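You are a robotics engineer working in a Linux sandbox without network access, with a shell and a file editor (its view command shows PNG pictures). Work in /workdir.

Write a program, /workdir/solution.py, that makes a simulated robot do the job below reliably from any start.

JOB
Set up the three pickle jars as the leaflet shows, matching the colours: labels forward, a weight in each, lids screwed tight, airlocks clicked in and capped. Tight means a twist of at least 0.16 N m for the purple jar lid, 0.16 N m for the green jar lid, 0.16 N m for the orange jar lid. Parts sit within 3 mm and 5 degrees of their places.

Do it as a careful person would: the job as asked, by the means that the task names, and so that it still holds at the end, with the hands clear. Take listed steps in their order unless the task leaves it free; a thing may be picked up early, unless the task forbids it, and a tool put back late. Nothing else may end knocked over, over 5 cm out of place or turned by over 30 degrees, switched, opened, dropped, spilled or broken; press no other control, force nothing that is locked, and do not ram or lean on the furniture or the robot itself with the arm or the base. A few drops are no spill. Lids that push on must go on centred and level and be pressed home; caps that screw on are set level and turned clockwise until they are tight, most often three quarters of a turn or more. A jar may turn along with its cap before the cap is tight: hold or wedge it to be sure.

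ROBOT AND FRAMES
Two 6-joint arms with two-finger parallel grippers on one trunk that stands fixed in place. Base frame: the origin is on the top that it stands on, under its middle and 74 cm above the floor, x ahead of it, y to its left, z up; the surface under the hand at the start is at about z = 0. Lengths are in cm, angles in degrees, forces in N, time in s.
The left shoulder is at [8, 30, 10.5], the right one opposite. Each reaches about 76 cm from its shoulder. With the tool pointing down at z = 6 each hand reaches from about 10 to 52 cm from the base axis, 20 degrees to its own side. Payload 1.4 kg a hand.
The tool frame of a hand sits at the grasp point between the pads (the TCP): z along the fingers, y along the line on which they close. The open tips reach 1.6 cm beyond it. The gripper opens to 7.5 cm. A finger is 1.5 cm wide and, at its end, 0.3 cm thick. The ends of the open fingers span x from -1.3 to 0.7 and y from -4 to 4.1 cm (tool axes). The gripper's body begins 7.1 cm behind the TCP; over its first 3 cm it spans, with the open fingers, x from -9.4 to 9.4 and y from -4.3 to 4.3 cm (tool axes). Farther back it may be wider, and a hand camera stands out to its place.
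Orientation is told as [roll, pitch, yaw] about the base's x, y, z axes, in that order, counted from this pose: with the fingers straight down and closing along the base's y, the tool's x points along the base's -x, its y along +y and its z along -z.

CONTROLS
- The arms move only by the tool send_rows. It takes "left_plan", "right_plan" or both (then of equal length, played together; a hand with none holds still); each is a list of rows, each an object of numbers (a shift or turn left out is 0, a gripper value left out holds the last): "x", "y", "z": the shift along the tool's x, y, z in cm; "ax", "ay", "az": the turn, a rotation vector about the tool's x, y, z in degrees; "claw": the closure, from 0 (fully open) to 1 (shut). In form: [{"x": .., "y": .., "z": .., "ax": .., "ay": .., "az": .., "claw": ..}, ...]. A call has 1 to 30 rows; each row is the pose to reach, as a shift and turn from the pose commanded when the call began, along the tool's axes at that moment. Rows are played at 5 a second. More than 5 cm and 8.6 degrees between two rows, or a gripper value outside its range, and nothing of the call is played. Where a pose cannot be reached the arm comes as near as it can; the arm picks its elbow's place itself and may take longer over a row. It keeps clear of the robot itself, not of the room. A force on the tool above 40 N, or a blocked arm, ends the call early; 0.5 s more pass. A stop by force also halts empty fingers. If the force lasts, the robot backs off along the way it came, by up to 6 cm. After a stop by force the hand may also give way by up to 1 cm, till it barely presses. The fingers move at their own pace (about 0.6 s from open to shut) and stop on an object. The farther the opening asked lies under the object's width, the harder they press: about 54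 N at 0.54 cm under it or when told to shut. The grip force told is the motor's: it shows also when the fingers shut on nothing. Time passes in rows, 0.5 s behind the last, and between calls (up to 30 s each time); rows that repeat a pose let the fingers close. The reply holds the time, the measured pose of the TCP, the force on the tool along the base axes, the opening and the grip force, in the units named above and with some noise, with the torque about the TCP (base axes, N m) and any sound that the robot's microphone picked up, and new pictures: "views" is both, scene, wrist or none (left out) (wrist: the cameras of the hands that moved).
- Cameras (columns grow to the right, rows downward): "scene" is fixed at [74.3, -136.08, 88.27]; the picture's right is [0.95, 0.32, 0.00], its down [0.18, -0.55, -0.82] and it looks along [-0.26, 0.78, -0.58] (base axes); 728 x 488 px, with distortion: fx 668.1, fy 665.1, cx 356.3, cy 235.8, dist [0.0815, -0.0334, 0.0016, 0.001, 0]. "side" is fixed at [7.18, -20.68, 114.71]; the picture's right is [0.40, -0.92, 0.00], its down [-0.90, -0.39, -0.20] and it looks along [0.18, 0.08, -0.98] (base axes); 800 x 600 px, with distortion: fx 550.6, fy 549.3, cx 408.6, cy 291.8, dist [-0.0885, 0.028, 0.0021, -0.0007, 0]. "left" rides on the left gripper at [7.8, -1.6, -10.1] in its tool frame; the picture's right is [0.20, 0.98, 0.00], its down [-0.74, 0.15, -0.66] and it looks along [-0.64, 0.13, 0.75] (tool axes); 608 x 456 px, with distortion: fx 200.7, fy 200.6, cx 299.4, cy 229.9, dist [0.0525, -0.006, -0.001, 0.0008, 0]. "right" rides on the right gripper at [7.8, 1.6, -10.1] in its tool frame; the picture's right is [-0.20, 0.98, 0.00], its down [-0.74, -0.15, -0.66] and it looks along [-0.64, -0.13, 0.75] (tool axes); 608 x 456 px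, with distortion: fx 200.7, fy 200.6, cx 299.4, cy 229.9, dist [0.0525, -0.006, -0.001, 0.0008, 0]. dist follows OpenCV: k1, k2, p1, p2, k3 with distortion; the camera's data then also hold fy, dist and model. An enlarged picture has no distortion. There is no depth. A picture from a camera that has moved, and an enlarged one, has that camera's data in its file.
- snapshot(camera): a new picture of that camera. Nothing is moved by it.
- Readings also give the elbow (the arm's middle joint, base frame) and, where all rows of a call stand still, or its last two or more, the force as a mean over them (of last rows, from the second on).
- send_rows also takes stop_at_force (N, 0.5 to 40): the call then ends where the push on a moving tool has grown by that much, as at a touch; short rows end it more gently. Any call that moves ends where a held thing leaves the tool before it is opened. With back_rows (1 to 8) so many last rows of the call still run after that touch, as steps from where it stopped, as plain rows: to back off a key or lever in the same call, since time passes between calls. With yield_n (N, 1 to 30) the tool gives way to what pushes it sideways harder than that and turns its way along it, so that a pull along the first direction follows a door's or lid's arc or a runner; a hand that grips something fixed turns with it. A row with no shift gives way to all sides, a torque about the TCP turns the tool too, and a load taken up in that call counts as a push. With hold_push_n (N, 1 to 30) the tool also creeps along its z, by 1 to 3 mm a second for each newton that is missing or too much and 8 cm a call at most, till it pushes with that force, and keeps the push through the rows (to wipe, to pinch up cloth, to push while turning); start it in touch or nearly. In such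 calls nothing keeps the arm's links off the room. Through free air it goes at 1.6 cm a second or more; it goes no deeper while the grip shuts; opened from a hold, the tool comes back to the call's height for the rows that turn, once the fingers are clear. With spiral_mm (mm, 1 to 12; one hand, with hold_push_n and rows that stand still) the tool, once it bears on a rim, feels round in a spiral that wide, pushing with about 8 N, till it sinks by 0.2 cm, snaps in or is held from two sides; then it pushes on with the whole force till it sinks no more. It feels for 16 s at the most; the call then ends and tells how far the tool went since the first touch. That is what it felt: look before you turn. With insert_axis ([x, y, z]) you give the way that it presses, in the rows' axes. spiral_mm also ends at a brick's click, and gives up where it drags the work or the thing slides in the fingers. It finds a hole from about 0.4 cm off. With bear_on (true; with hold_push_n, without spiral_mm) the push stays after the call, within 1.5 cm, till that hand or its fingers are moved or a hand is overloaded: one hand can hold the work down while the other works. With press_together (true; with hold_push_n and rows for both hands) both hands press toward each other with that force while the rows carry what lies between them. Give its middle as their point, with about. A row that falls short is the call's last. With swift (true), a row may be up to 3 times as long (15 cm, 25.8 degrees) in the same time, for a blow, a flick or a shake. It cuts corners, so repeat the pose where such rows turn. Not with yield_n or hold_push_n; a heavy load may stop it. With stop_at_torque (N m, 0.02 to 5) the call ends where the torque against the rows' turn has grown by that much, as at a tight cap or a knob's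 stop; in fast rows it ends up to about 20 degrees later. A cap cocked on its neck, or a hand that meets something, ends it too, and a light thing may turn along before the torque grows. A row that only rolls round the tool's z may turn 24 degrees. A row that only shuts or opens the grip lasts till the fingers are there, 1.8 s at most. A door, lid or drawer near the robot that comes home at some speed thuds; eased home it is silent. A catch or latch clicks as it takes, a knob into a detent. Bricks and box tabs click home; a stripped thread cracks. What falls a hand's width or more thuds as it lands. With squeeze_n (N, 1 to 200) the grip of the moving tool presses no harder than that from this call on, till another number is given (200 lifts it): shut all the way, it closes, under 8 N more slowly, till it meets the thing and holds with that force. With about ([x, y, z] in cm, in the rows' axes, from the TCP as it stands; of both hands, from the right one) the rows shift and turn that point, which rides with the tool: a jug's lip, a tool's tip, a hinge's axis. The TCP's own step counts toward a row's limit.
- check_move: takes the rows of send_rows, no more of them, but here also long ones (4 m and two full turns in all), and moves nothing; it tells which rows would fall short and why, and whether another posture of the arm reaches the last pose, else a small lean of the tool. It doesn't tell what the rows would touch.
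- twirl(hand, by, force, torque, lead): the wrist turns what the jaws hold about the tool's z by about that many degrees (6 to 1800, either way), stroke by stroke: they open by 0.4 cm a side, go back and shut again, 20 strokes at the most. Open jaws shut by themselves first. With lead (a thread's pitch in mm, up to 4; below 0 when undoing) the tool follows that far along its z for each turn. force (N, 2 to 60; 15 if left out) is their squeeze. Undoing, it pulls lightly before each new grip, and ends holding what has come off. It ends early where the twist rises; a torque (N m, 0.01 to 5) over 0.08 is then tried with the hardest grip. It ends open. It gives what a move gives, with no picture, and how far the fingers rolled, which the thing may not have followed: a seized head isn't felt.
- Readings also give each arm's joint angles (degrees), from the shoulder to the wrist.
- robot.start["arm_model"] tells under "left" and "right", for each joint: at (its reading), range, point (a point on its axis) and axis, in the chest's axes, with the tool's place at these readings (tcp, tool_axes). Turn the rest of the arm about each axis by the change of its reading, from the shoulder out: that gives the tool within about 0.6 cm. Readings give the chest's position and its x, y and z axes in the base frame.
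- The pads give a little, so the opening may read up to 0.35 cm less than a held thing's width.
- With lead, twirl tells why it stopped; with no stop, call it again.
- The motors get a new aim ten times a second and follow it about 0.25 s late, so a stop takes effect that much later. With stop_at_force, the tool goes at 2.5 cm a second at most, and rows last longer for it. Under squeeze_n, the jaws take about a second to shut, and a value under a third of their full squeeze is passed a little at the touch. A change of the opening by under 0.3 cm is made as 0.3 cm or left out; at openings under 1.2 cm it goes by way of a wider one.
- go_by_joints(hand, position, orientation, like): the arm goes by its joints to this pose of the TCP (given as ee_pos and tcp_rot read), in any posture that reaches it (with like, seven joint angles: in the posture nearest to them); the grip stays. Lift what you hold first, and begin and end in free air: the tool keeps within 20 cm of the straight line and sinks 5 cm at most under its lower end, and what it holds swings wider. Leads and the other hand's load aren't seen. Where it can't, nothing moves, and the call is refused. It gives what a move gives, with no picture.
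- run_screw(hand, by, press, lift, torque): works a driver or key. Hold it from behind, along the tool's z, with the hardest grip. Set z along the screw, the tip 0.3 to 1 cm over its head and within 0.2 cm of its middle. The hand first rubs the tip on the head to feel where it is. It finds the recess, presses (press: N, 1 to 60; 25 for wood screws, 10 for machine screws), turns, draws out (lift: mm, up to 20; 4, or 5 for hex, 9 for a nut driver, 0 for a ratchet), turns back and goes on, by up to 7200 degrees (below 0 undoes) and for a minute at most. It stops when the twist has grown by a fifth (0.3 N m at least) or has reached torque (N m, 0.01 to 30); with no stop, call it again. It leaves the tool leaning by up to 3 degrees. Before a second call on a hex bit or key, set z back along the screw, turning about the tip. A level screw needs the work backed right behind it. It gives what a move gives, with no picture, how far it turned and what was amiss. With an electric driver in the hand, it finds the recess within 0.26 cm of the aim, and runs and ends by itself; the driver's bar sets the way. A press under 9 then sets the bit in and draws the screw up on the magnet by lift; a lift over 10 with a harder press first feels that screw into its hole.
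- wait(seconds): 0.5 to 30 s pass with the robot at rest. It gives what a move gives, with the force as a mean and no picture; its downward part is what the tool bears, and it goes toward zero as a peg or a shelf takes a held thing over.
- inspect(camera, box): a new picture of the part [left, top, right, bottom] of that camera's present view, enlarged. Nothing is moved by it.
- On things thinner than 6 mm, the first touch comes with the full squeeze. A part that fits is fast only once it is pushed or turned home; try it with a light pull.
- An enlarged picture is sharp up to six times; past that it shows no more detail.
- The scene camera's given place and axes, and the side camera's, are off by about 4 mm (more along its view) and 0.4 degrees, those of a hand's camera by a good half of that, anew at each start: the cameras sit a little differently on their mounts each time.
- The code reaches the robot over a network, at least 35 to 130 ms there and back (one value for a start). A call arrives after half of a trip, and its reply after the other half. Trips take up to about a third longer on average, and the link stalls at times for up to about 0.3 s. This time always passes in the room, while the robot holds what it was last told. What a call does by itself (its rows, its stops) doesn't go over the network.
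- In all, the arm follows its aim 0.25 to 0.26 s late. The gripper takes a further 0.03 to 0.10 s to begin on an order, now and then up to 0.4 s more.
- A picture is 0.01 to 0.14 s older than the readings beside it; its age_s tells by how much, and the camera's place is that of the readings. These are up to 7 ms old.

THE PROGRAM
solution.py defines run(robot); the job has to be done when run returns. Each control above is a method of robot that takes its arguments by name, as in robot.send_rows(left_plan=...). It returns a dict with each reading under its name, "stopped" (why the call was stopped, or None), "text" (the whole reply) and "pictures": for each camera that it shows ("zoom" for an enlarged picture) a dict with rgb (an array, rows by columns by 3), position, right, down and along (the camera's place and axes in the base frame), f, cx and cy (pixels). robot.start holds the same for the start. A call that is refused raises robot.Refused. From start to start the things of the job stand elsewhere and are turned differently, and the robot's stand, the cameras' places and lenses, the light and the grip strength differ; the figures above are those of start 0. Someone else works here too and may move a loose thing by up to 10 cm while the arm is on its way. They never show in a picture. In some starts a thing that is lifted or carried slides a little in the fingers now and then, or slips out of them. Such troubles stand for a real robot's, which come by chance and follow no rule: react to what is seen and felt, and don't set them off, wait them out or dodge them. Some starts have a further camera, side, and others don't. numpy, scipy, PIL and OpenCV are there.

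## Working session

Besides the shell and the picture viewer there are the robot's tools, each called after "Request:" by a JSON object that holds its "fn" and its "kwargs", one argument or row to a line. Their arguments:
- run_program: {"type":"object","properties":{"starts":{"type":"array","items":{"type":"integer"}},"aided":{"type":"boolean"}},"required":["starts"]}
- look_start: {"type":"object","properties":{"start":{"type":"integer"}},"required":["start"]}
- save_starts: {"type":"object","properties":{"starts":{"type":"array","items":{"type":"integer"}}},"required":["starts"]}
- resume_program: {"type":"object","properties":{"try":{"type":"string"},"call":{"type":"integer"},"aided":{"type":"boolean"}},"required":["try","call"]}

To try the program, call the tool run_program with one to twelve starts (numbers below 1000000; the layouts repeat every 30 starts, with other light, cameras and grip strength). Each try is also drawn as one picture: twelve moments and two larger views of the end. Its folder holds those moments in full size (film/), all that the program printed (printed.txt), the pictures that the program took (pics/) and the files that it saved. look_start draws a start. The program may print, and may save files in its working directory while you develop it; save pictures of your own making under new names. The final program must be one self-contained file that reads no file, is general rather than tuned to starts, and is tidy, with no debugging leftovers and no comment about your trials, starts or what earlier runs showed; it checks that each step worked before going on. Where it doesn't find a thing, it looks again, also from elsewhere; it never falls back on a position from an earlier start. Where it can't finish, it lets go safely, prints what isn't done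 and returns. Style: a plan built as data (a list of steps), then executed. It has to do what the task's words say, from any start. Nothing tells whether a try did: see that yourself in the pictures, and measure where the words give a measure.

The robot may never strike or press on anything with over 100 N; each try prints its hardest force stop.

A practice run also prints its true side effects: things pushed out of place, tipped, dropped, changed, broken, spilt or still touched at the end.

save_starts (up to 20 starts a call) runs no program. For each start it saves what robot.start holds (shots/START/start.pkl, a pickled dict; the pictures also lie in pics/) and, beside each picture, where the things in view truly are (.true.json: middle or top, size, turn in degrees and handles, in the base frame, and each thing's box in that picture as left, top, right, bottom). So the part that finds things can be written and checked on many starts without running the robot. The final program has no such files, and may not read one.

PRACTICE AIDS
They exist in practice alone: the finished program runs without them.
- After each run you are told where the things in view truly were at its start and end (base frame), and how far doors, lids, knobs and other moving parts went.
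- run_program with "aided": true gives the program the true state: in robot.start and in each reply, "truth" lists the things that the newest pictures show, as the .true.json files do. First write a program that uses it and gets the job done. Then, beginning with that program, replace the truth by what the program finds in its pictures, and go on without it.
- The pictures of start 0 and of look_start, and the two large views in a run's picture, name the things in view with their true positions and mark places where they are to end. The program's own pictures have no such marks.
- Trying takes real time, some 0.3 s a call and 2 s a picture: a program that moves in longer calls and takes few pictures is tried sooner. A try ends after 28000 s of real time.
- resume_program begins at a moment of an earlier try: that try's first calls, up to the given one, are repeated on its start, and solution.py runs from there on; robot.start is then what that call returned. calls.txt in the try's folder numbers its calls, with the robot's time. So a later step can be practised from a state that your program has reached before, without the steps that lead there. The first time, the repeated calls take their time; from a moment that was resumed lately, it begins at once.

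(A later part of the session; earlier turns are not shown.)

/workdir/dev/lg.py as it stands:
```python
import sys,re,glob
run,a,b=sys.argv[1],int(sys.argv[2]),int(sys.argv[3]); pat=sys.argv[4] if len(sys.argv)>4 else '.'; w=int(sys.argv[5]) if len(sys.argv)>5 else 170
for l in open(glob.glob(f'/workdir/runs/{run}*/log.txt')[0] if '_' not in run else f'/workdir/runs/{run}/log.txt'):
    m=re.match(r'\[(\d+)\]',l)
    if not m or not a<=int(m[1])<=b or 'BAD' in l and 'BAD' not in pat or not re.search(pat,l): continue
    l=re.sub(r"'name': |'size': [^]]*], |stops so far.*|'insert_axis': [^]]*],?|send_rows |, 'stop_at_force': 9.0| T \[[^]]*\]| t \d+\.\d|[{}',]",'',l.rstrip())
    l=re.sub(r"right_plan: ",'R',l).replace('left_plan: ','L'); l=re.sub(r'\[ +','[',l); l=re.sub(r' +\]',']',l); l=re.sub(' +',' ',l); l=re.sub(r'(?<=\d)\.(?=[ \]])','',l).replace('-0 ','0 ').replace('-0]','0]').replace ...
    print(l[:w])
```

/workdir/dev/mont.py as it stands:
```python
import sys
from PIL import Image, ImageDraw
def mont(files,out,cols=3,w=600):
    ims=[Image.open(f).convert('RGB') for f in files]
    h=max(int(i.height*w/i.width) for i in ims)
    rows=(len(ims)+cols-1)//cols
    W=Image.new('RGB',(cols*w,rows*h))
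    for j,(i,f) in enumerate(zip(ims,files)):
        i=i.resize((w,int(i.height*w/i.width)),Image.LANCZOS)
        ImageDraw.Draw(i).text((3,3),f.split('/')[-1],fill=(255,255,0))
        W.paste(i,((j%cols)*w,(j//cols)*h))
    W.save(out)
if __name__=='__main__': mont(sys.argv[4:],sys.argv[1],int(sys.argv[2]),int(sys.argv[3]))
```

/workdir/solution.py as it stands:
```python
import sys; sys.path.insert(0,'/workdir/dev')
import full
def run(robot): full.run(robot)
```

View /tmp/a.png

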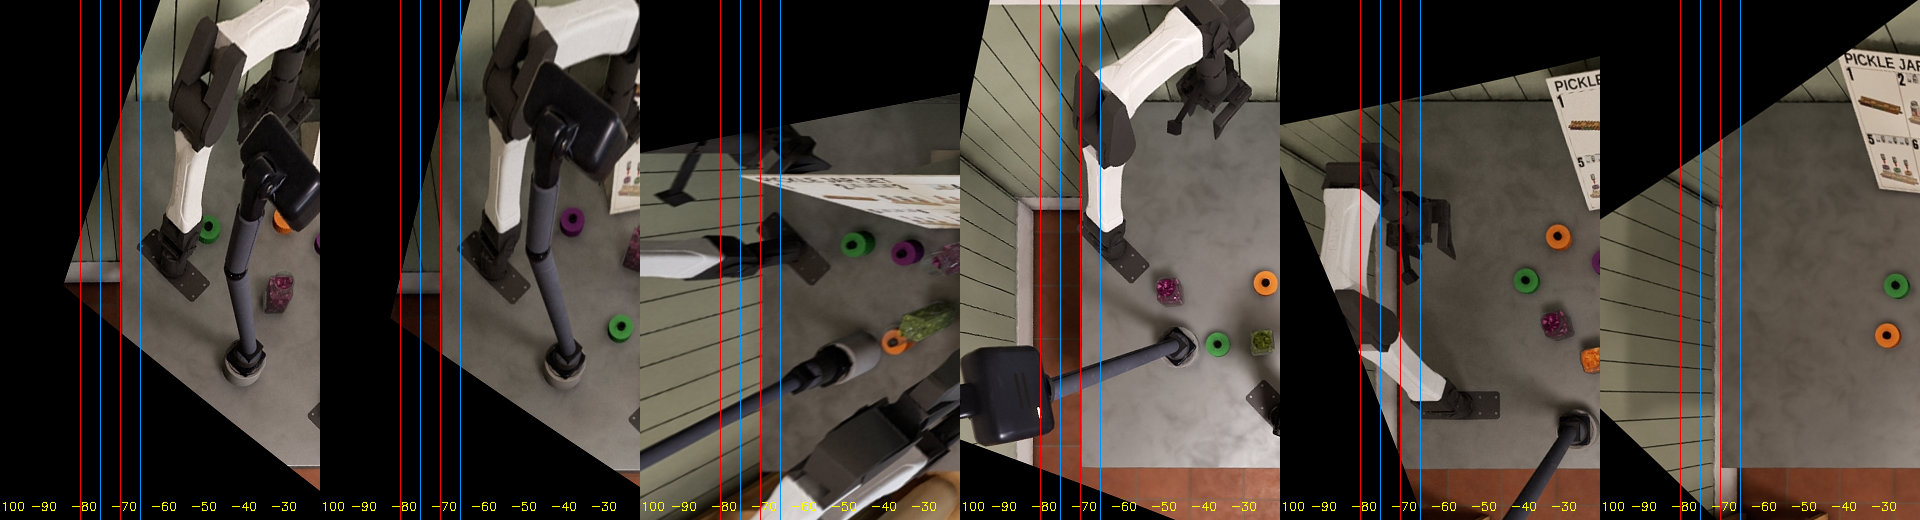

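```bash
cd /workdir/dev && python lg.py 029_start0 296 700 'identify cap ok' 200 2>/dev/null | awk '{m=$NF; if (m>-0.08) print}' | cut -c1-200; python lg.py 029_start0 685 700 . 200 2>/dev/null | tail -14;  echo; python lg.py 029_start19 520 1540 'identify weight ok' 200 2>/dev/null | awk '{m=$NF; if (m>-0.02) print}' | cut -c1-200
```

```text
[661] identify cap ok q 0.49 vis 1.00 [0.59 0.36] moved [-0.1 0 -0.1 0 0 0] at [3.05 -72.57 0.74] lean 0.0 err [-29.25 -24.67 -0.06] tilt 0 yaw 51.0 0 merit -0.06
[691] identify cap ok q 0.64 vis 0.49 [0.44 0.91] moved [0.6 0.8 0 0 0 0] at [13.84 -69.02 0.77] lean 0.0 err [-18.46 -21.12 -0.03] tilt 0 yaw 51.0 0 merit 0.30
[694] m cap NO q 0.05 vis 1.00 moved [-0.4 -1.2 0 0 0 0] at [13.43 -70.18 0.8] lean 0.0 err [-18.87 -22.28 0] tilt 0 yaw 51.0 0 scene
[694] == lose cap@[13.84 -69.02 0.8]
[694] !! lose the cap is no longer where it was
[694] !! lay_out the cap is no longer where it was
[694] == recover
[695] wait seconds: 0.5 pos [27.03 -37.67 21.63] F [-0.09 -0.16 -0.1] w 1.6 0.1
[696] wait seconds: 0.5 pos [27.02 -37.67 21.63] F [0.1 -0.13 -0.12] w 1.6 0.0
[696] == search
[698] identify weight ok q 0.08 vis 0.85 [0.13 0] moved [0.3 -0.4 0 0 0 0] at [0.66 -23.39 1.23] lean 0.0 err [-37.34 32.51 0.03] tilt 0 yaw -143.0 0 merit -0.38
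[698] identify cap NO q 0.09 vis 1.00 [0.09 0.1] moved [-0.4 0.2 0 0 0 0] at [-1.21 -22.38 0.8] lean 0.0 err [-33.51 25.52 0] tilt 0 yaw 51.0 0 merit -0.38
[699] identify weight NO q 0.00 vis 0.00 [0 0] moved [0 0 0 0 0 0] at [69.6 19.8 1.23] lean 0.0 err [16 66.6 0.03] tilt 0 yaw 169.0 0 merit -1.00
[699] identify cap NO q 0.00 vis 0.00 [0 0] moved [0 0 0 0 0 0] at [70.8 20.6 0.8] lean 0.0 err [7.4 46.8 0] tilt 0 yaw 118.0 0 merit -1.00
[700] identify weight NO q 0.18 vis 0.46 [0.25 0] moved [0.4 -0.1 0 0 0 0] at [-0.4 31.31 1.22] lean 0.0 err [-54 78.11 0.02] tilt 0 yaw 169.0 0 merit -0.22
[700] identify cap ok q 0.25 vis 0.48 [0.24 0.27] moved [-0.4 -0.8 0 0 0 0] at [-0.35 31.02 0.8] lean 0.0 err [-42.05 70.02 0] tilt 0 yaw -31.0 0 merit -0.22

[557] identify weight ok q 0.41 vis 1.00 [0.38 0.47] moved [-0.2 1.3 0.8 0 0 0] at [30.36 3.24 2.07] lean 0.0 err [-0.64 -0.36 0.87] tilt 127 yaw 49.0 0 merit 0.02
[681] identify weight ok q 0.31 vis 0.83 [0.16 0.57] moved [0.9 0.2 0.2 0 0 0] at [44.45 45.57 1.43] lean 0.0 err [9.55 36.77 0.23] tilt 127 yaw -75.0 0 merit 0.02
[801] identify weight ok q 0.40 vis 1.00 [0.36 0.5] moved [0.1 0.4 0 0 0 0] at [35.68 9.82 1.23] lean 0.0 err [0.78 1.02 0.03] tilt 127 yaw -75.0 0 merit 0.03
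[828] identify weight ok q 0.47 vis 0.84 [0.49 0.44] moved [0 -0.1 -0.6 0 0 0] at [34.27 1.28 0.66] lean 0.0 err [-0.43 -1.02 -0.54] tilt 127 yaw -149.0 0 merit 0.04
[889] identify weight ok q 0.43 vis 0.56 [0.39 0.56] moved [-0.3 0.2 -0.3 0 0 0] at [19.72 -10.39 0.94] lean 0.0 err [-14.98 -12.69 -0.26] tilt 127 yaw -149.0 0 merit 0.07
[1040] identify weight ok q 0.41 vis 1.00 [0.37 0.51] moved [0.1 0.4 0 0 0 0] at [35.67 9.81 1.23] lean 0.0 err [0.77 1.01 0.03] tilt 127 yaw -75.0 0 merit 0.04
[1050] identify weight ok q 0.34 vis 0.84 [0.18 0.64] moved [0.3 0.6 0.3 0 0 0] at [44.34 45.56 1.5] lean 0.0 err [9.44 36.76 0.3] tilt 127 yaw -75.0 0 merit 0.07
[1109] identify weight ok q 0.52 vis 0.70 [0.55 0.45] moved [-0.4 0.2 0 0 0 0] at [-2.38 16.81 1.24] lean 0.0 err [-37.28 8.01 0.04] tilt 127 yaw -75.0 0 merit 0.06
[1140] identify weight ok q 0.31 vis 1.00 [0.22 0.54] moved [-0.2 -0.4 0 0 0 0] at [75.03 -58.56 1.23] lean 0.0 err [34.93 -42.26 -7.17] tilt 0 yaw -97.0 0 merit 0.00
[1143] identify weight ok q 0.27 vis 0.74 [0.07 0.58] moved [0 -0.7 0.5 0 0 0] at [28.39 -17.74 1.74] lean 0.0 err [-11.71 -1.44 -6.66] tilt 0 yaw -97.0 0 merit 0.01
[1179] identify weight ok q 0.35 vis 1.00 [0.27 0.53] moved [-0.3 0 0 0 0 0] at [46.06 -41.81 1.22] lean 0.0 err [5.96 -25.51 -7.18] tilt 0 yaw -97.0 0 merit 0.02
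[1198] identify weight ok q 0.30 vis 1.00 [0.2 0.52] moved [0.3 -0.2 0 0 0 0] at [23.12 -9.61 1.25] lean 0.0 err [-11.58 -11.91 0.05] tilt 127 yaw -149.0 0 merit -0.01
[1424] identify weight ok q 0.37 vis 1.00 [0.32 0.49] moved [0.7 -1.5 0.1 0 0 0] at [83.51 -42.55 1.28] lean 0.0 err [43.41 -26.25 -7.12] tilt 0 yaw -97.0 0 merit 0.01
[1425] identify weight ok q 0.37 vis 1.00 [0.32 0.48] moved [0.7 -1.5 0.1 0 0 0] at [83.53 -42.55 1.28] lean 0.0 err [43.43 -26.25 -7.12] tilt 0 yaw -97.0 0 merit 0.00
[1427] identify weight ok q 0.44 vis 1.00 [0.39 0.56] moved [0 -0.4 0 0 0 0] at [89.57 -50.65 1.24] lean 0.0 err [49.47 -34.35 -7.16] tilt 0 yaw -97.0 0 merit 0.08
[1467] identify weight ok q 0.46 vis 1.00 [0.51 0.36] moved [0.1 0.2 0 0 0 0] at [22.1 -71.57 1.24] lean 0.0 err [-18 -55.27 -7.16] tilt 0 yaw -97.0 0 merit -0.01
[1470] identify weight ok q 0.52 vis 1.00 [0.61 0.3] moved [0.1 -0.8 0 0 0 0] at [27.31 -79.45 1.25] lean 0.0 err [-12.79 -63.15 -7.15] tilt 0 yaw -97.0 0 merit -0.01
[1510] identify weight ok q 0.51 vis 0.66 [0.58 0.38] moved [-0.2 1.1 0 0 0 0] at [18.99 0.11 1.23] lean 0.0 err [-15.71 -2.19 0.03] tilt 127 yaw -149.0 0 merit 0.02
[1512] identify weight ok q 0.35 vis 0.83 [0.24 0.56] moved [0.6 0.1 0.4 0 0 0] at [44.23 45.47 1.63] lean 0.0 err [9.33 36.67 0.43] tilt 127 yaw -75.0 0 merit 0.03
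[1527] identify weight ok q 0.41 vis 0.77 [0.27 0.61] moved [0.2 -0.2 -0.1 0 0 0] at [20.76 3.13 1.17] lean 0.0 err [-13.94 0.83 -0.03] tilt 127 yaw -149.0 0 merit 0.09
```

```bash
cd /workdir/runs && for d in 029_start*; do echo $d $(stat -c %y $d/solution.py | cut -c12-19) $(stat -c %y $d/log.txt | cut -c12-19) $(grep -c inspect $d/calls.txt) $(grep -c snapshot $d/calls.txt) $(grep -c send_rows $d/calls.txt); done; df -h /workdir | tail -1; du -sh /workdir/runs; cd ../dev; python lg.py 029_start20 885 935 '^(?!.*(identify.*NO|inspect|snapshot))' 200 2>/dev/null | head -70
```

```text
029_start0 04:09:12 04:42:03 810 187 272
029_start11 04:09:12 04:46:27 262 133 749
029_start14 04:09:12 04:35:47 192 103 508
029_start16 04:09:24 04:38:41 205 105 622
029_start19 04:09:12 04:54:25 980 237 467
029_start20 04:09:23 04:41:13 223 118 637
/dev/vda        252G   16G   67G  19% /
14G	/workdir/runs
[886] == pick cap@[57.67 -39.99 0.8] Move(right cost 3.4 final to [40.43 -16.51 17.5] tilts [19.98 20])
[887] R17 pos [57.42 -40.06 6.93] F [-0.3 -0.6 0.5] w 5.27 0.0
[888] R1 pos [57.39 -39.92 6.52] F [1.1 -0.4 0.7] w 5.27 0.1
[889] m cap ok q 0.84 vis 1.00 moved [-0.1 -0.1 -0.2 0 0 0] at [57.59 -40.05 0.62] lean 0.1 err [-0.01 -0.15 -0.18] tilt 0 yaw 152.0 -10 right
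[890] m cap ok q 0.80 vis 1.00 moved [0 0 -0.2 0 0.1 0] at [57.6 -40.05 0.62] lean 0.1 err [0 -0.15 -0.18] tilt 0 yaw 152.0 -10 right
[891] R7 pos [57.5 -39.89 2.87] F [2.7 -0.1 0.7] w 5.27 0.0
[892] R1 pos [57.47 -39.94 2.55] F [3.0 -0.4 1.3] w 5.27 0.1
[893] R5 squeeze_n: 20 pos [57.61 -39.97 2.78] F [1.34 -0.32 0.02] w 3.69 15.4
[894] R3 pos [57.58 -39.92 5.73] F [-5.3 0.3 -1.4] w 3.69 16.5
[895] held cap ok q 0.79 vis 0.68 moved [0.1 0 0.4 -0.1 0 0] at [57.75 -40 3.95] lean 0.1 err [-0.05 -0.1 -0.15] tilt 1 yaw 152.0 -10 right
[896] R24 pos [39.84 -16.39 21.56] F [1.8 1.1 1.4] w 3.69 16.3
[897] held cap ok q 0.59 vis 0.68 moved [0 0 -0.1 0.1 0 -0.1] at [40.34 -16.64 19.76] lean 0.8 err [0.14 -0.24 -0.04] tilt 1 yaw -174.0 24 right
[898] sight_rack rack ok q 0.68 vis 0.37 moved [0 0 0 0 0 0.1] at [40.46 -16.51 1.19] lean 0.0 right
[899] m green lid ok q 0.60 vis 0.69 moved [0 0.1 -0.1 -0.8 -0.5 0] at [40.47 -16.47 9.9] lean 1.0 err [0.17 -0.27 -0.1] tilt 0 yaw 100.0 -45 right
[900] R3 pos [40.02 -16.16 20.25] F [2.2 -0.1 1.5] w 3.69 16.7
[901] R1 pos [39.91 -16.22 20.16] F [3.0 0.6 1.4] w 3.69 16.6
[902] held cap ok q 0.66 vis 0.68 moved [0.1 0 -0.1 -0.6 -4.4 -0.1] at [40.43 -16.46 18.29] lean 4.4 err [0.13 -0.16 -0.11] tilt 1 yaw -173.0 25 right
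[903] sight_rack rack ok q 0.68 vis 0.37 moved [0 0 0 0 0 0.1] at [40.45 -16.49 1.21] lean 0.1 right
[904] m green lid ok q 0.61 vis 0.70 moved [0 0.1 0 -0.8 -0.3 0] at [40.45 -16.43 9.95] lean 0.8 err [0.15 -0.23 -0.05] tilt 0 yaw 100.0 -45 right
[905] R1 pos [40.05 -16.21 20.32] F [-2.8 -1.5 -3.3] w 3.69 16.3
[906] R1 pos [39.94 -16.22 20.28] F [1.8 0.6 1.0] w 3.69 16.8
[907] held cap ok q 0.69 vis 0.67 moved [0 0 -0.1 -0.6 -0.3 0] at [40.52 -16.44 18.38] lean 1.0 err [0.22 -0.14 -0.22] tilt 2 yaw -173.0 25 right
[908] R1 pos [39.88 -16.27 20.06] F [-0.1 0.6 1.0] w 3.69 16.4
[909] R1 pos [39.88 -16.27 20.05] F [0.3 0.4 0.9] w 3.69 16.0
[910] R3 pos [39.88 -16.21 18.5] F [1.7 0.0 5.7] w 3.69 16.3
[911] R6 hold_push_n: 3 pos [39.87 -16.2 18.48] F [0.86 0.31 3.54] w 3.69 16.4
[911] SINK cap True [0 0.03 0.16]
[912] R2 pos [39.86 -16.18 18.43] F [-1.78 -0.68 -0.72] w 5.39 0.1
[913] R5 pos [39.78 -16.25 22.32] F [-2.8 -1.2 -2.6] w 5.39 0.0
[914] ~ airlock cap [40.3 -16.3 18.6] -> [40.2 -16.2 16.9] yaw -173.0 -174.0 tilt 10
[914] m cap ok q 0.81 vis 1.00 moved [0 0.1 0.3 8.3 -2.8 0] at [40.39 -16.43 16.82] lean 8.7 err [0.19 -0.23 -0.08] tilt 10 yaw -174.0 -46 right
[914] !! put_in the cap does not sit right
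[914] == recover
[915] wait seconds: 0.5 pos [39.78 -16.24 22.32] F [-2.07 -0.82 -1.95] w 5.39 0.1
[916] wait seconds: 0.5 pos [39.78 -16.24 22.33] F [-1.68 -0.91 -1.67] w 5.39 0.1
[916] == search
[916] == put_in cap green
[917] == pick cap@[40.39 -16.43 16.82] Move(right cost 4.0 final to [40.43 -16.51 17.5] tilts [33.73 25])
[918] R6 pos [39.5 -16.43 22.7] F [2.1 0.3 1.6] w 5.39 0.2
[919] m cap ok q 0.67 vis 1.00 moved [0 -0.1 -0.1 0 0 0] at [40.47 -16.54 16.75] lean 8.8 err [0.27 -0.34 -0.15] tilt 10 yaw -174.0 25 right
[920] m cap ok q 0.67 vis 1.00 moved [0 0 -0.1 0 0 0] at [40.47 -16.54 16.75] lean 8.8 err [0.27 -0.34 -0.15] tilt 10 yaw -174.0 25 right
[921] R7 pos [39.68 -16.44 19.39] F [2.8 1.2 1.4] w 5.39 0.0
[922] R2 pos [39.7 -16.49 18.87] F [2.1 0.8 1.5] w 5.39 0.1
[923] R5 squeeze_n: 20 pos [39.71 -16.46 18.9] F [0.9 0.64 0.84] w 3.66 16.2
[924] R3 pos [39.69 -16.44 21.95] F [1.1 0.0 0.6] w 3.66 16.5
[925] held cap ok q 0.48 vis 0.89 moved [-0.1 -0.3 1.7 0.4 26.9 -0.1] at [40.63 -16.78 21.49] lean 17.7 err [0.23 -0.48 1.79] tilt 1 yaw -172.0 25 right
[926] R3 pos [40.14 -16.31 21.65] F [-3.1 -0.8 -2.1] w 3.66 16.3
[927] held cap ok q 0.66 vis 0.73 moved [0.2 -0.1 -0.4 0.9 8.6 0] at [40.76 -16.45 19.31] lean 8.4 err [0.26 -0.25 -0.19] tilt 8 yaw -172.0 25 right
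[928] sight_rack rack ok q 0.72 vis 0.30 moved [0 0 0 0 0 0] at [40.45 -16.56 1.17] lean 0.1 right
[929] m green lid ok q 0.60 vis 0.71 moved [0.1 0.1 -0.1 -0.8 -0.4 0] at [40.51 -16.5 9.85] lean 0.9 err [0.21 -0.3 -0.15] tilt 0 yaw 100.0 -45 right
[930] R3 pos [39.5 -16.44 20.65] F [2.0 0.4 1.4] w 3.66 16.2
[931] held cap ok q 0.54 vis 0.73 moved [0 0 0 0 0.3 0] at [40.41 -16.52 18.25] lean 1.0 err [0.21 -0.12 -0.15] tilt 1 yaw -172.0 25 right
[932] sight_rack rack ok q 0.71 vis 0.25 moved [0 0 0 0 0 0.1] at [40.45 -16.48 1.21] lean 0.0 right
[933] m green lid ok q 0.67 vis 0.73 moved [0 0.1 -0.1 -0.5 -0.2 0] at [40.49 -16.41 9.88] lean 0.6 err [0.19 -0.21 -0.12] tilt 0 yaw 100.0 -45 right
[934] R1 pos [39.66 -16.46 20.68] F [1.9 1.3 1.6] w 3.66 15.8
[935] R1 pos [39.61 -16.52 20.66] F [1.8 1.4 2.2] w 3.66 16.5
```

```bash
cd /workdir/dev; python lg.py 029_start11 745 800 '(airlock|==|!!|STOP)' 200 2>/dev/null | grep -v 'identify.*NO' | head -40; grep -h SINK ../runs/029_start{11,14,16,20}/log.txt | awk '{k=($4=="weight"||$4=="cap")?$4:$3; print}' | sed 's/^\[[0-9]*\] SINK //; s/purple //; s/green //; s/orange //' | sort | column -c 200
```

```text
[746] == pick purple airlock@[17.15 11.33 1.48] Move(right cost 4.0 final to [55.06 -1.89 11.7] tilts [6.06 89])
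[751] m purple airlock ok q 0.56 vis 0.95 moved [0.3 -0.2 0.4 0.2 1.7 0] at [16.7 11.44 1.88] lean 88.2 err [0.1 0.34 0.38] tilt 90 yaw 127.0 127 right
[754] m purple airlock ok q 0.58 vis 1.00 moved [0.5 -0.1 0.2 0.4 0 -2] at [16.48 11.49 1.99] lean 88.2 err [-0.12 0.39 0.49] tilt 90 yaw 127.0 127 right
[759] held purple airlock ok q 0.48 vis 0.72 moved [0 0 0.1 -0.1 -0.5 0.1] at [16.55 11.62 4.69] lean 88.7 err [-0.15 0.32 0.49] tilt 90 yaw 36.0 127 right
[763] held purple airlock ok q 0.36 vis 0.72 moved [0 0 0 -0.1 0 0.1] at [55.04 -1.92 16.4] lean 0.3 err [0.24 -0.02 0] tilt 1 yaw -132.0 -16 right
[768] held purple airlock ok q 0.39 vis 0.72 moved [0 0 -0.1 -0.1 0.1 0.2] at [55.31 -1.83 15.25] lean 0.2 err [0.21 0.07 0.05] tilt 1 yaw -132.0 -109 right
[773] held purple airlock ok q 0.37 vis 0.72 moved [0 -0.1 0 -0.2 0 0.2] at [55.76 -1.33 15.62] lean 0.3 err [0.06 0.27 0.02] tilt 1 yaw -132.0 41 right
[779] SINK purple airlock True [0.1 0.04 0.29]
[783] ~ purple airlock [55.7 -1.6 15.6] -> [73.7 8.7 1.5] yaw -132.0 -61.0 tilt 90
[783] m purple airlock NO q 0.15 vis 1.00 moved [-0.4 0.4 -0.3 0.1 -0.6 0.5] at [55.48 -2.3 13.52] lean 0.6 err [-18.22 -11 12.02] tilt 90 yaw -61.0 8 right
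[785] m purple airlock NO q 0.13 vis 0.98 moved [0.8 -1.5 -0.6 2.8 3.7 -0.1] at [54.04 -0.23 13.2] lean 4.6 err [-19.66 -8.93 11.7] tilt 90 yaw -61.0 142 right
[788] m purple airlock NO q 0.24 vis 1.00 moved [0.5 -0.4 0 1.4 -0.7 0.8] at [54.61 -1.39 13.81] lean 1.6 err [-19.09 -10.09 12.31] tilt 90 yaw -61.0 65 right
[790] m purple airlock NO q 0.11 vis 1.00 moved [-0.3 0.2 0.3 0.6 0.7 0.4] at [55.28 -2.09 14.14] lean 0.9 err [-18.42 -10.79 12.64] tilt 90 yaw -61.0 141 right
[790] == lose purple airlock@[55.06 -1.89 13.8]
[790] !! lose the purple airlock is no longer where it was
[790] !! put_in the purple airlock is no longer where it was
[790] !! click_airlock the purple airlock is no longer where it was
[790] == recover
[792] == search
[794] identify purple airlock ok q 0.58 vis 1.00 [0.74 0.72 0.91 0 0.42 0.68] moved [0 0.1 0 13.7 0 0.3] at [74.17 8.44 1.46] lean 90.0 err [0.47 -0.26 -0.04] tilt 90 yaw -61.0 29 merit 0.33
[794] == click_airlock purple
[794] == put_in airlock purple
[796] == get_at purple airlock@[74.17 8.44 1.47] arr(36 4 4) arr(56)
[796] == drag purple airlock@[74.17 8.44 1.47] Drag(left cost 10.5 gain [-3.3 -0.14 0] tilt 62)bash: column: command not found
```

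```bash
cd /workdir/dev; python lg.py 029_start11 759 783 . 200 2>/dev/null; grep -h SINK ../runs/029_start{11,14,16,20}/log.txt | sed 's/^\[[0-9]*\] SINK //; s/purple //; s/green //; s/orange //; s/  */ /g' | sort | paste - - - -; python mont.py /tmp/a.png 2 600 ../runs/029_start11/fits/076[4-5]*.jpg ../runs/029_start11/fits/07{69,70}*.jpg
```

```text
[759] held purple airlock ok q 0.48 vis 0.72 moved [0 0 0.1 -0.1 -0.5 0.1] at [16.55 11.62 4.69] lean 88.7 err [-0.15 0.32 0.49] tilt 90 yaw 36.0 127 right
[760] R30 pos [48.0 3.17 20.58] F [-0.1 1.2 1.3] w 2.88 35.2 
[761] R7 pos [54.04 -2.79 17.64] F [-0.5 -0.3 0.9] w 2.88 35.1 
[762] R1 pos [54.27 -2.98 17.3] F [-2.3 -0.6 -0.3] w 2.88 35.5 
[763] held purple airlock ok q 0.36 vis 0.72 moved [0 0 0 -0.1 0 0.1] at [55.04 -1.92 16.4] lean 0.3 err [0.24 -0.02 0] tilt 1 yaw -132.0 -16 right
[764] sight_rack rack NO q 0.00 vis 0.00 moved [0 0 0 0 0 0] at [45.06 -1.87 1.2] lean 0.0 right
[765] m purple lid ok q 0.82 vis 1.00 moved [-0.2 0 0 -0.4 -0.1 0] at [55.29 -1.85 10.03] lean 0.4 err [0.29 0.15 0.03] tilt 0 yaw 164.0 180 right
[766] R3 pos [54.51 -2.86 16.28] F [-1.1 -0.2 0.9] w 2.88 35.3 
[767] R1 pos [54.47 -2.92 16.18] F [-0.9 -0.5 1.4] w 2.88 35.3 
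[768] held purple airlock ok q 0.39 vis 0.72 moved [0 0 -0.1 -0.1 0.1 0.2] at [55.31 -1.83 15.25] lean 0.2 err [0.21 0.07 0.05] tilt 1 yaw -132.0 -109 right
[769] sight_rack rack NO q 0.00 vis 0.00 moved [0 0 0 0 0 0] at [45.06 -1.87 1.2] lean 0.0 right
[770] m purple lid ok q 0.54 vis 1.00 moved [-0.8 -0.6 0.5 -1.1 4.6 0] at [55.73 -1.32 10.47] lean 4.8 err [0.73 0.68 0.47] tilt 0 yaw 164.0 180 right
[771] R2 pos [54.91 -2.44 16.63] F [-2.0 -1.2 -0.7] w 2.88 35.0 
[772] R1 pos [54.98 -2.41 16.5] F [-1.4 -0.5 -1.1] w 2.88 35.4 
[773] held purple airlock ok q 0.37 vis 0.72 moved [0 -0.1 0 -0.2 0 0.2] at [55.76 -1.33 15.62] lean 0.3 err [0.06 0.27 0.02] tilt 1 yaw -132.0 41 right
[774] R1 pos [55.06 -2.4 16.27] F [-1.2 -1.2 0.6] w 2.88 35.1 
[775] R2 pos [55.04 -2.43 15.44] F [-0.3 0.1 1.0] w 2.88 35.2 
[776] R1 pos [55.0 -2.33 15.42] F [0.2 -0.8 0.6] w 2.88 35.2 
[777] R1 pos [55.0 -2.32 15.42] F [-1.3 -1.0 1.7] w 2.88 35.1 
[778] R1 pos [55.09 -2.36 15.45] F [-1.1 -0.8 0.3] w 2.88 35.1 
[779] R1 pos [55.07 -2.33 15.4] F [0.6 0.2 1.4] w 2.88 35.6 
[779] SINK purple airlock True [0.1 0.04 0.29]
[780] R2 pos [55.04 -2.31 15.41] F [0.58 0.07 0.84] w 4.57 0.1 heard: thud 
[781] R5 pos [55.03 -2.34 19.37] F [0.0 0.2 -1.1] w 4.57 0.1 
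[782] R1 pos [55.04 -2.26 19.97] F [0.8 1.0 0.1] w 4.57 0.1 
[783] ~ purple airlock [55.7 -1.6 15.6] -> [73.7 8.7 1.5] yaw -132.0 -61.0 tilt 90
[783] m purple airlock NO q 0.15 vis 1.00 moved [-0.4 0.4 -0.3 0.1 -0.6 0.5] at [55.48 -2.3 13.52] lean 0.6 err [-18.22 -11 12.02] tilt 90 yaw -61.0 8 right
airlock False [0.26 0.06 0.6 ]	airlock True [ 0.02 -0.06 0.24]	airlock True [ 0.06 -0. 0.3 ]	airlock True [ 0.08 -0.03 0.27]
airlock True [ 0.17 -0.01 0.27]	airlock True [-0.09 0.09 0.08]	airlock True [0. 0.01 0.22]	airlock True [0.05 0.02 0.28]
airlock True [0.07 0.01 0.1 ]	airlock True [0.07 0.04 0.3 ]	airlock True [0.08 0.04 0.13]	airlock True [0.09 0.17 0.26]
airlock True [0.1 0.04 0.29]	airlock True [0.11 0.01 0.09]	cap True [ 0. -0.01 -0.07]	cap True [ 0.04 -0.02 -0.03]
cap True [ 0.04 -0.04 -0.01]	cap True [ 0.13 0.01 -0.01]	cap True [ 0.16 -0.01 -0.12]	cap True [-0.01 0.04 0.01]
cap True [-0.02 0.07 0.05]	cap True [0. 0.03 0.16]	cap True [0.02 0.01 0.05]	cap True [0.14 0.11 0.03]
cap True [0.27 0.14 0.17]	cap True [0.29 0.04 0.13]	cap True [0.38 0.17 0.01]	jar True [ 0.01 0.05 -0.06]
jar True [ 0.01 0.1 -0.01]	jar True [ 0.05 -0.05 -0.15]	jar True [ 0.05 -0.11 -0.15]	jar True [ 0.08 -0.09 -0.08]
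jar True [ 0.09 0.07 -0.17]	jar True [ 0.09 0.17 -0.05]	jar True [ 0.11 0.08 -0. ]	jar True [ 0.16 -0.01 -0.07]
jar True [ 0.22 -0.02 -0.32]	jar True [-0.04 0.15 0.04]	jar True [0.04 0.06 0.02]	lid True [ 0.01 0.02 -0.02]
lid True [ 0.03 -0. -0.07]	lid True [ 0.03 0.06 -0.06]	lid True [ 0.05 -0.03 -0.17]	lid True [ 0.09 0.11 -0.26]
lid True [ 0.12 -0.26 -0.12]	lid True [-0.01 -0.04 -0.09]	lid True [-0.04 -0.01 -0.07]	lid True [-0.04 -0.02 -0.09]
lid True [-0.06 0.01 -0.05]	lid True [-0.07 -0.09 0. ]	lid True [-0.09 0.11 0.02]	weight True [ 0.06 -0.02 0.1 ]
weight True [ 0.28 -0.16 0.05]	weight True [-0.01 -0.05 -0.01]	weight True [-0.01 0.01 0.23]	weight True [-0.03 -0.06 0.06]
weight True [-0.04 0. 0.19]	weight True [-0.04 0.05 -0.04]	weight True [-0.08 0.08 0.06]	weight True [-0.09 0.09 -0.03]
weight True [-0.13 -0.06 -0.06]	weight True [-0.14 -0.01 0.14]	weight True [0.24 0.16 0.41]	
```

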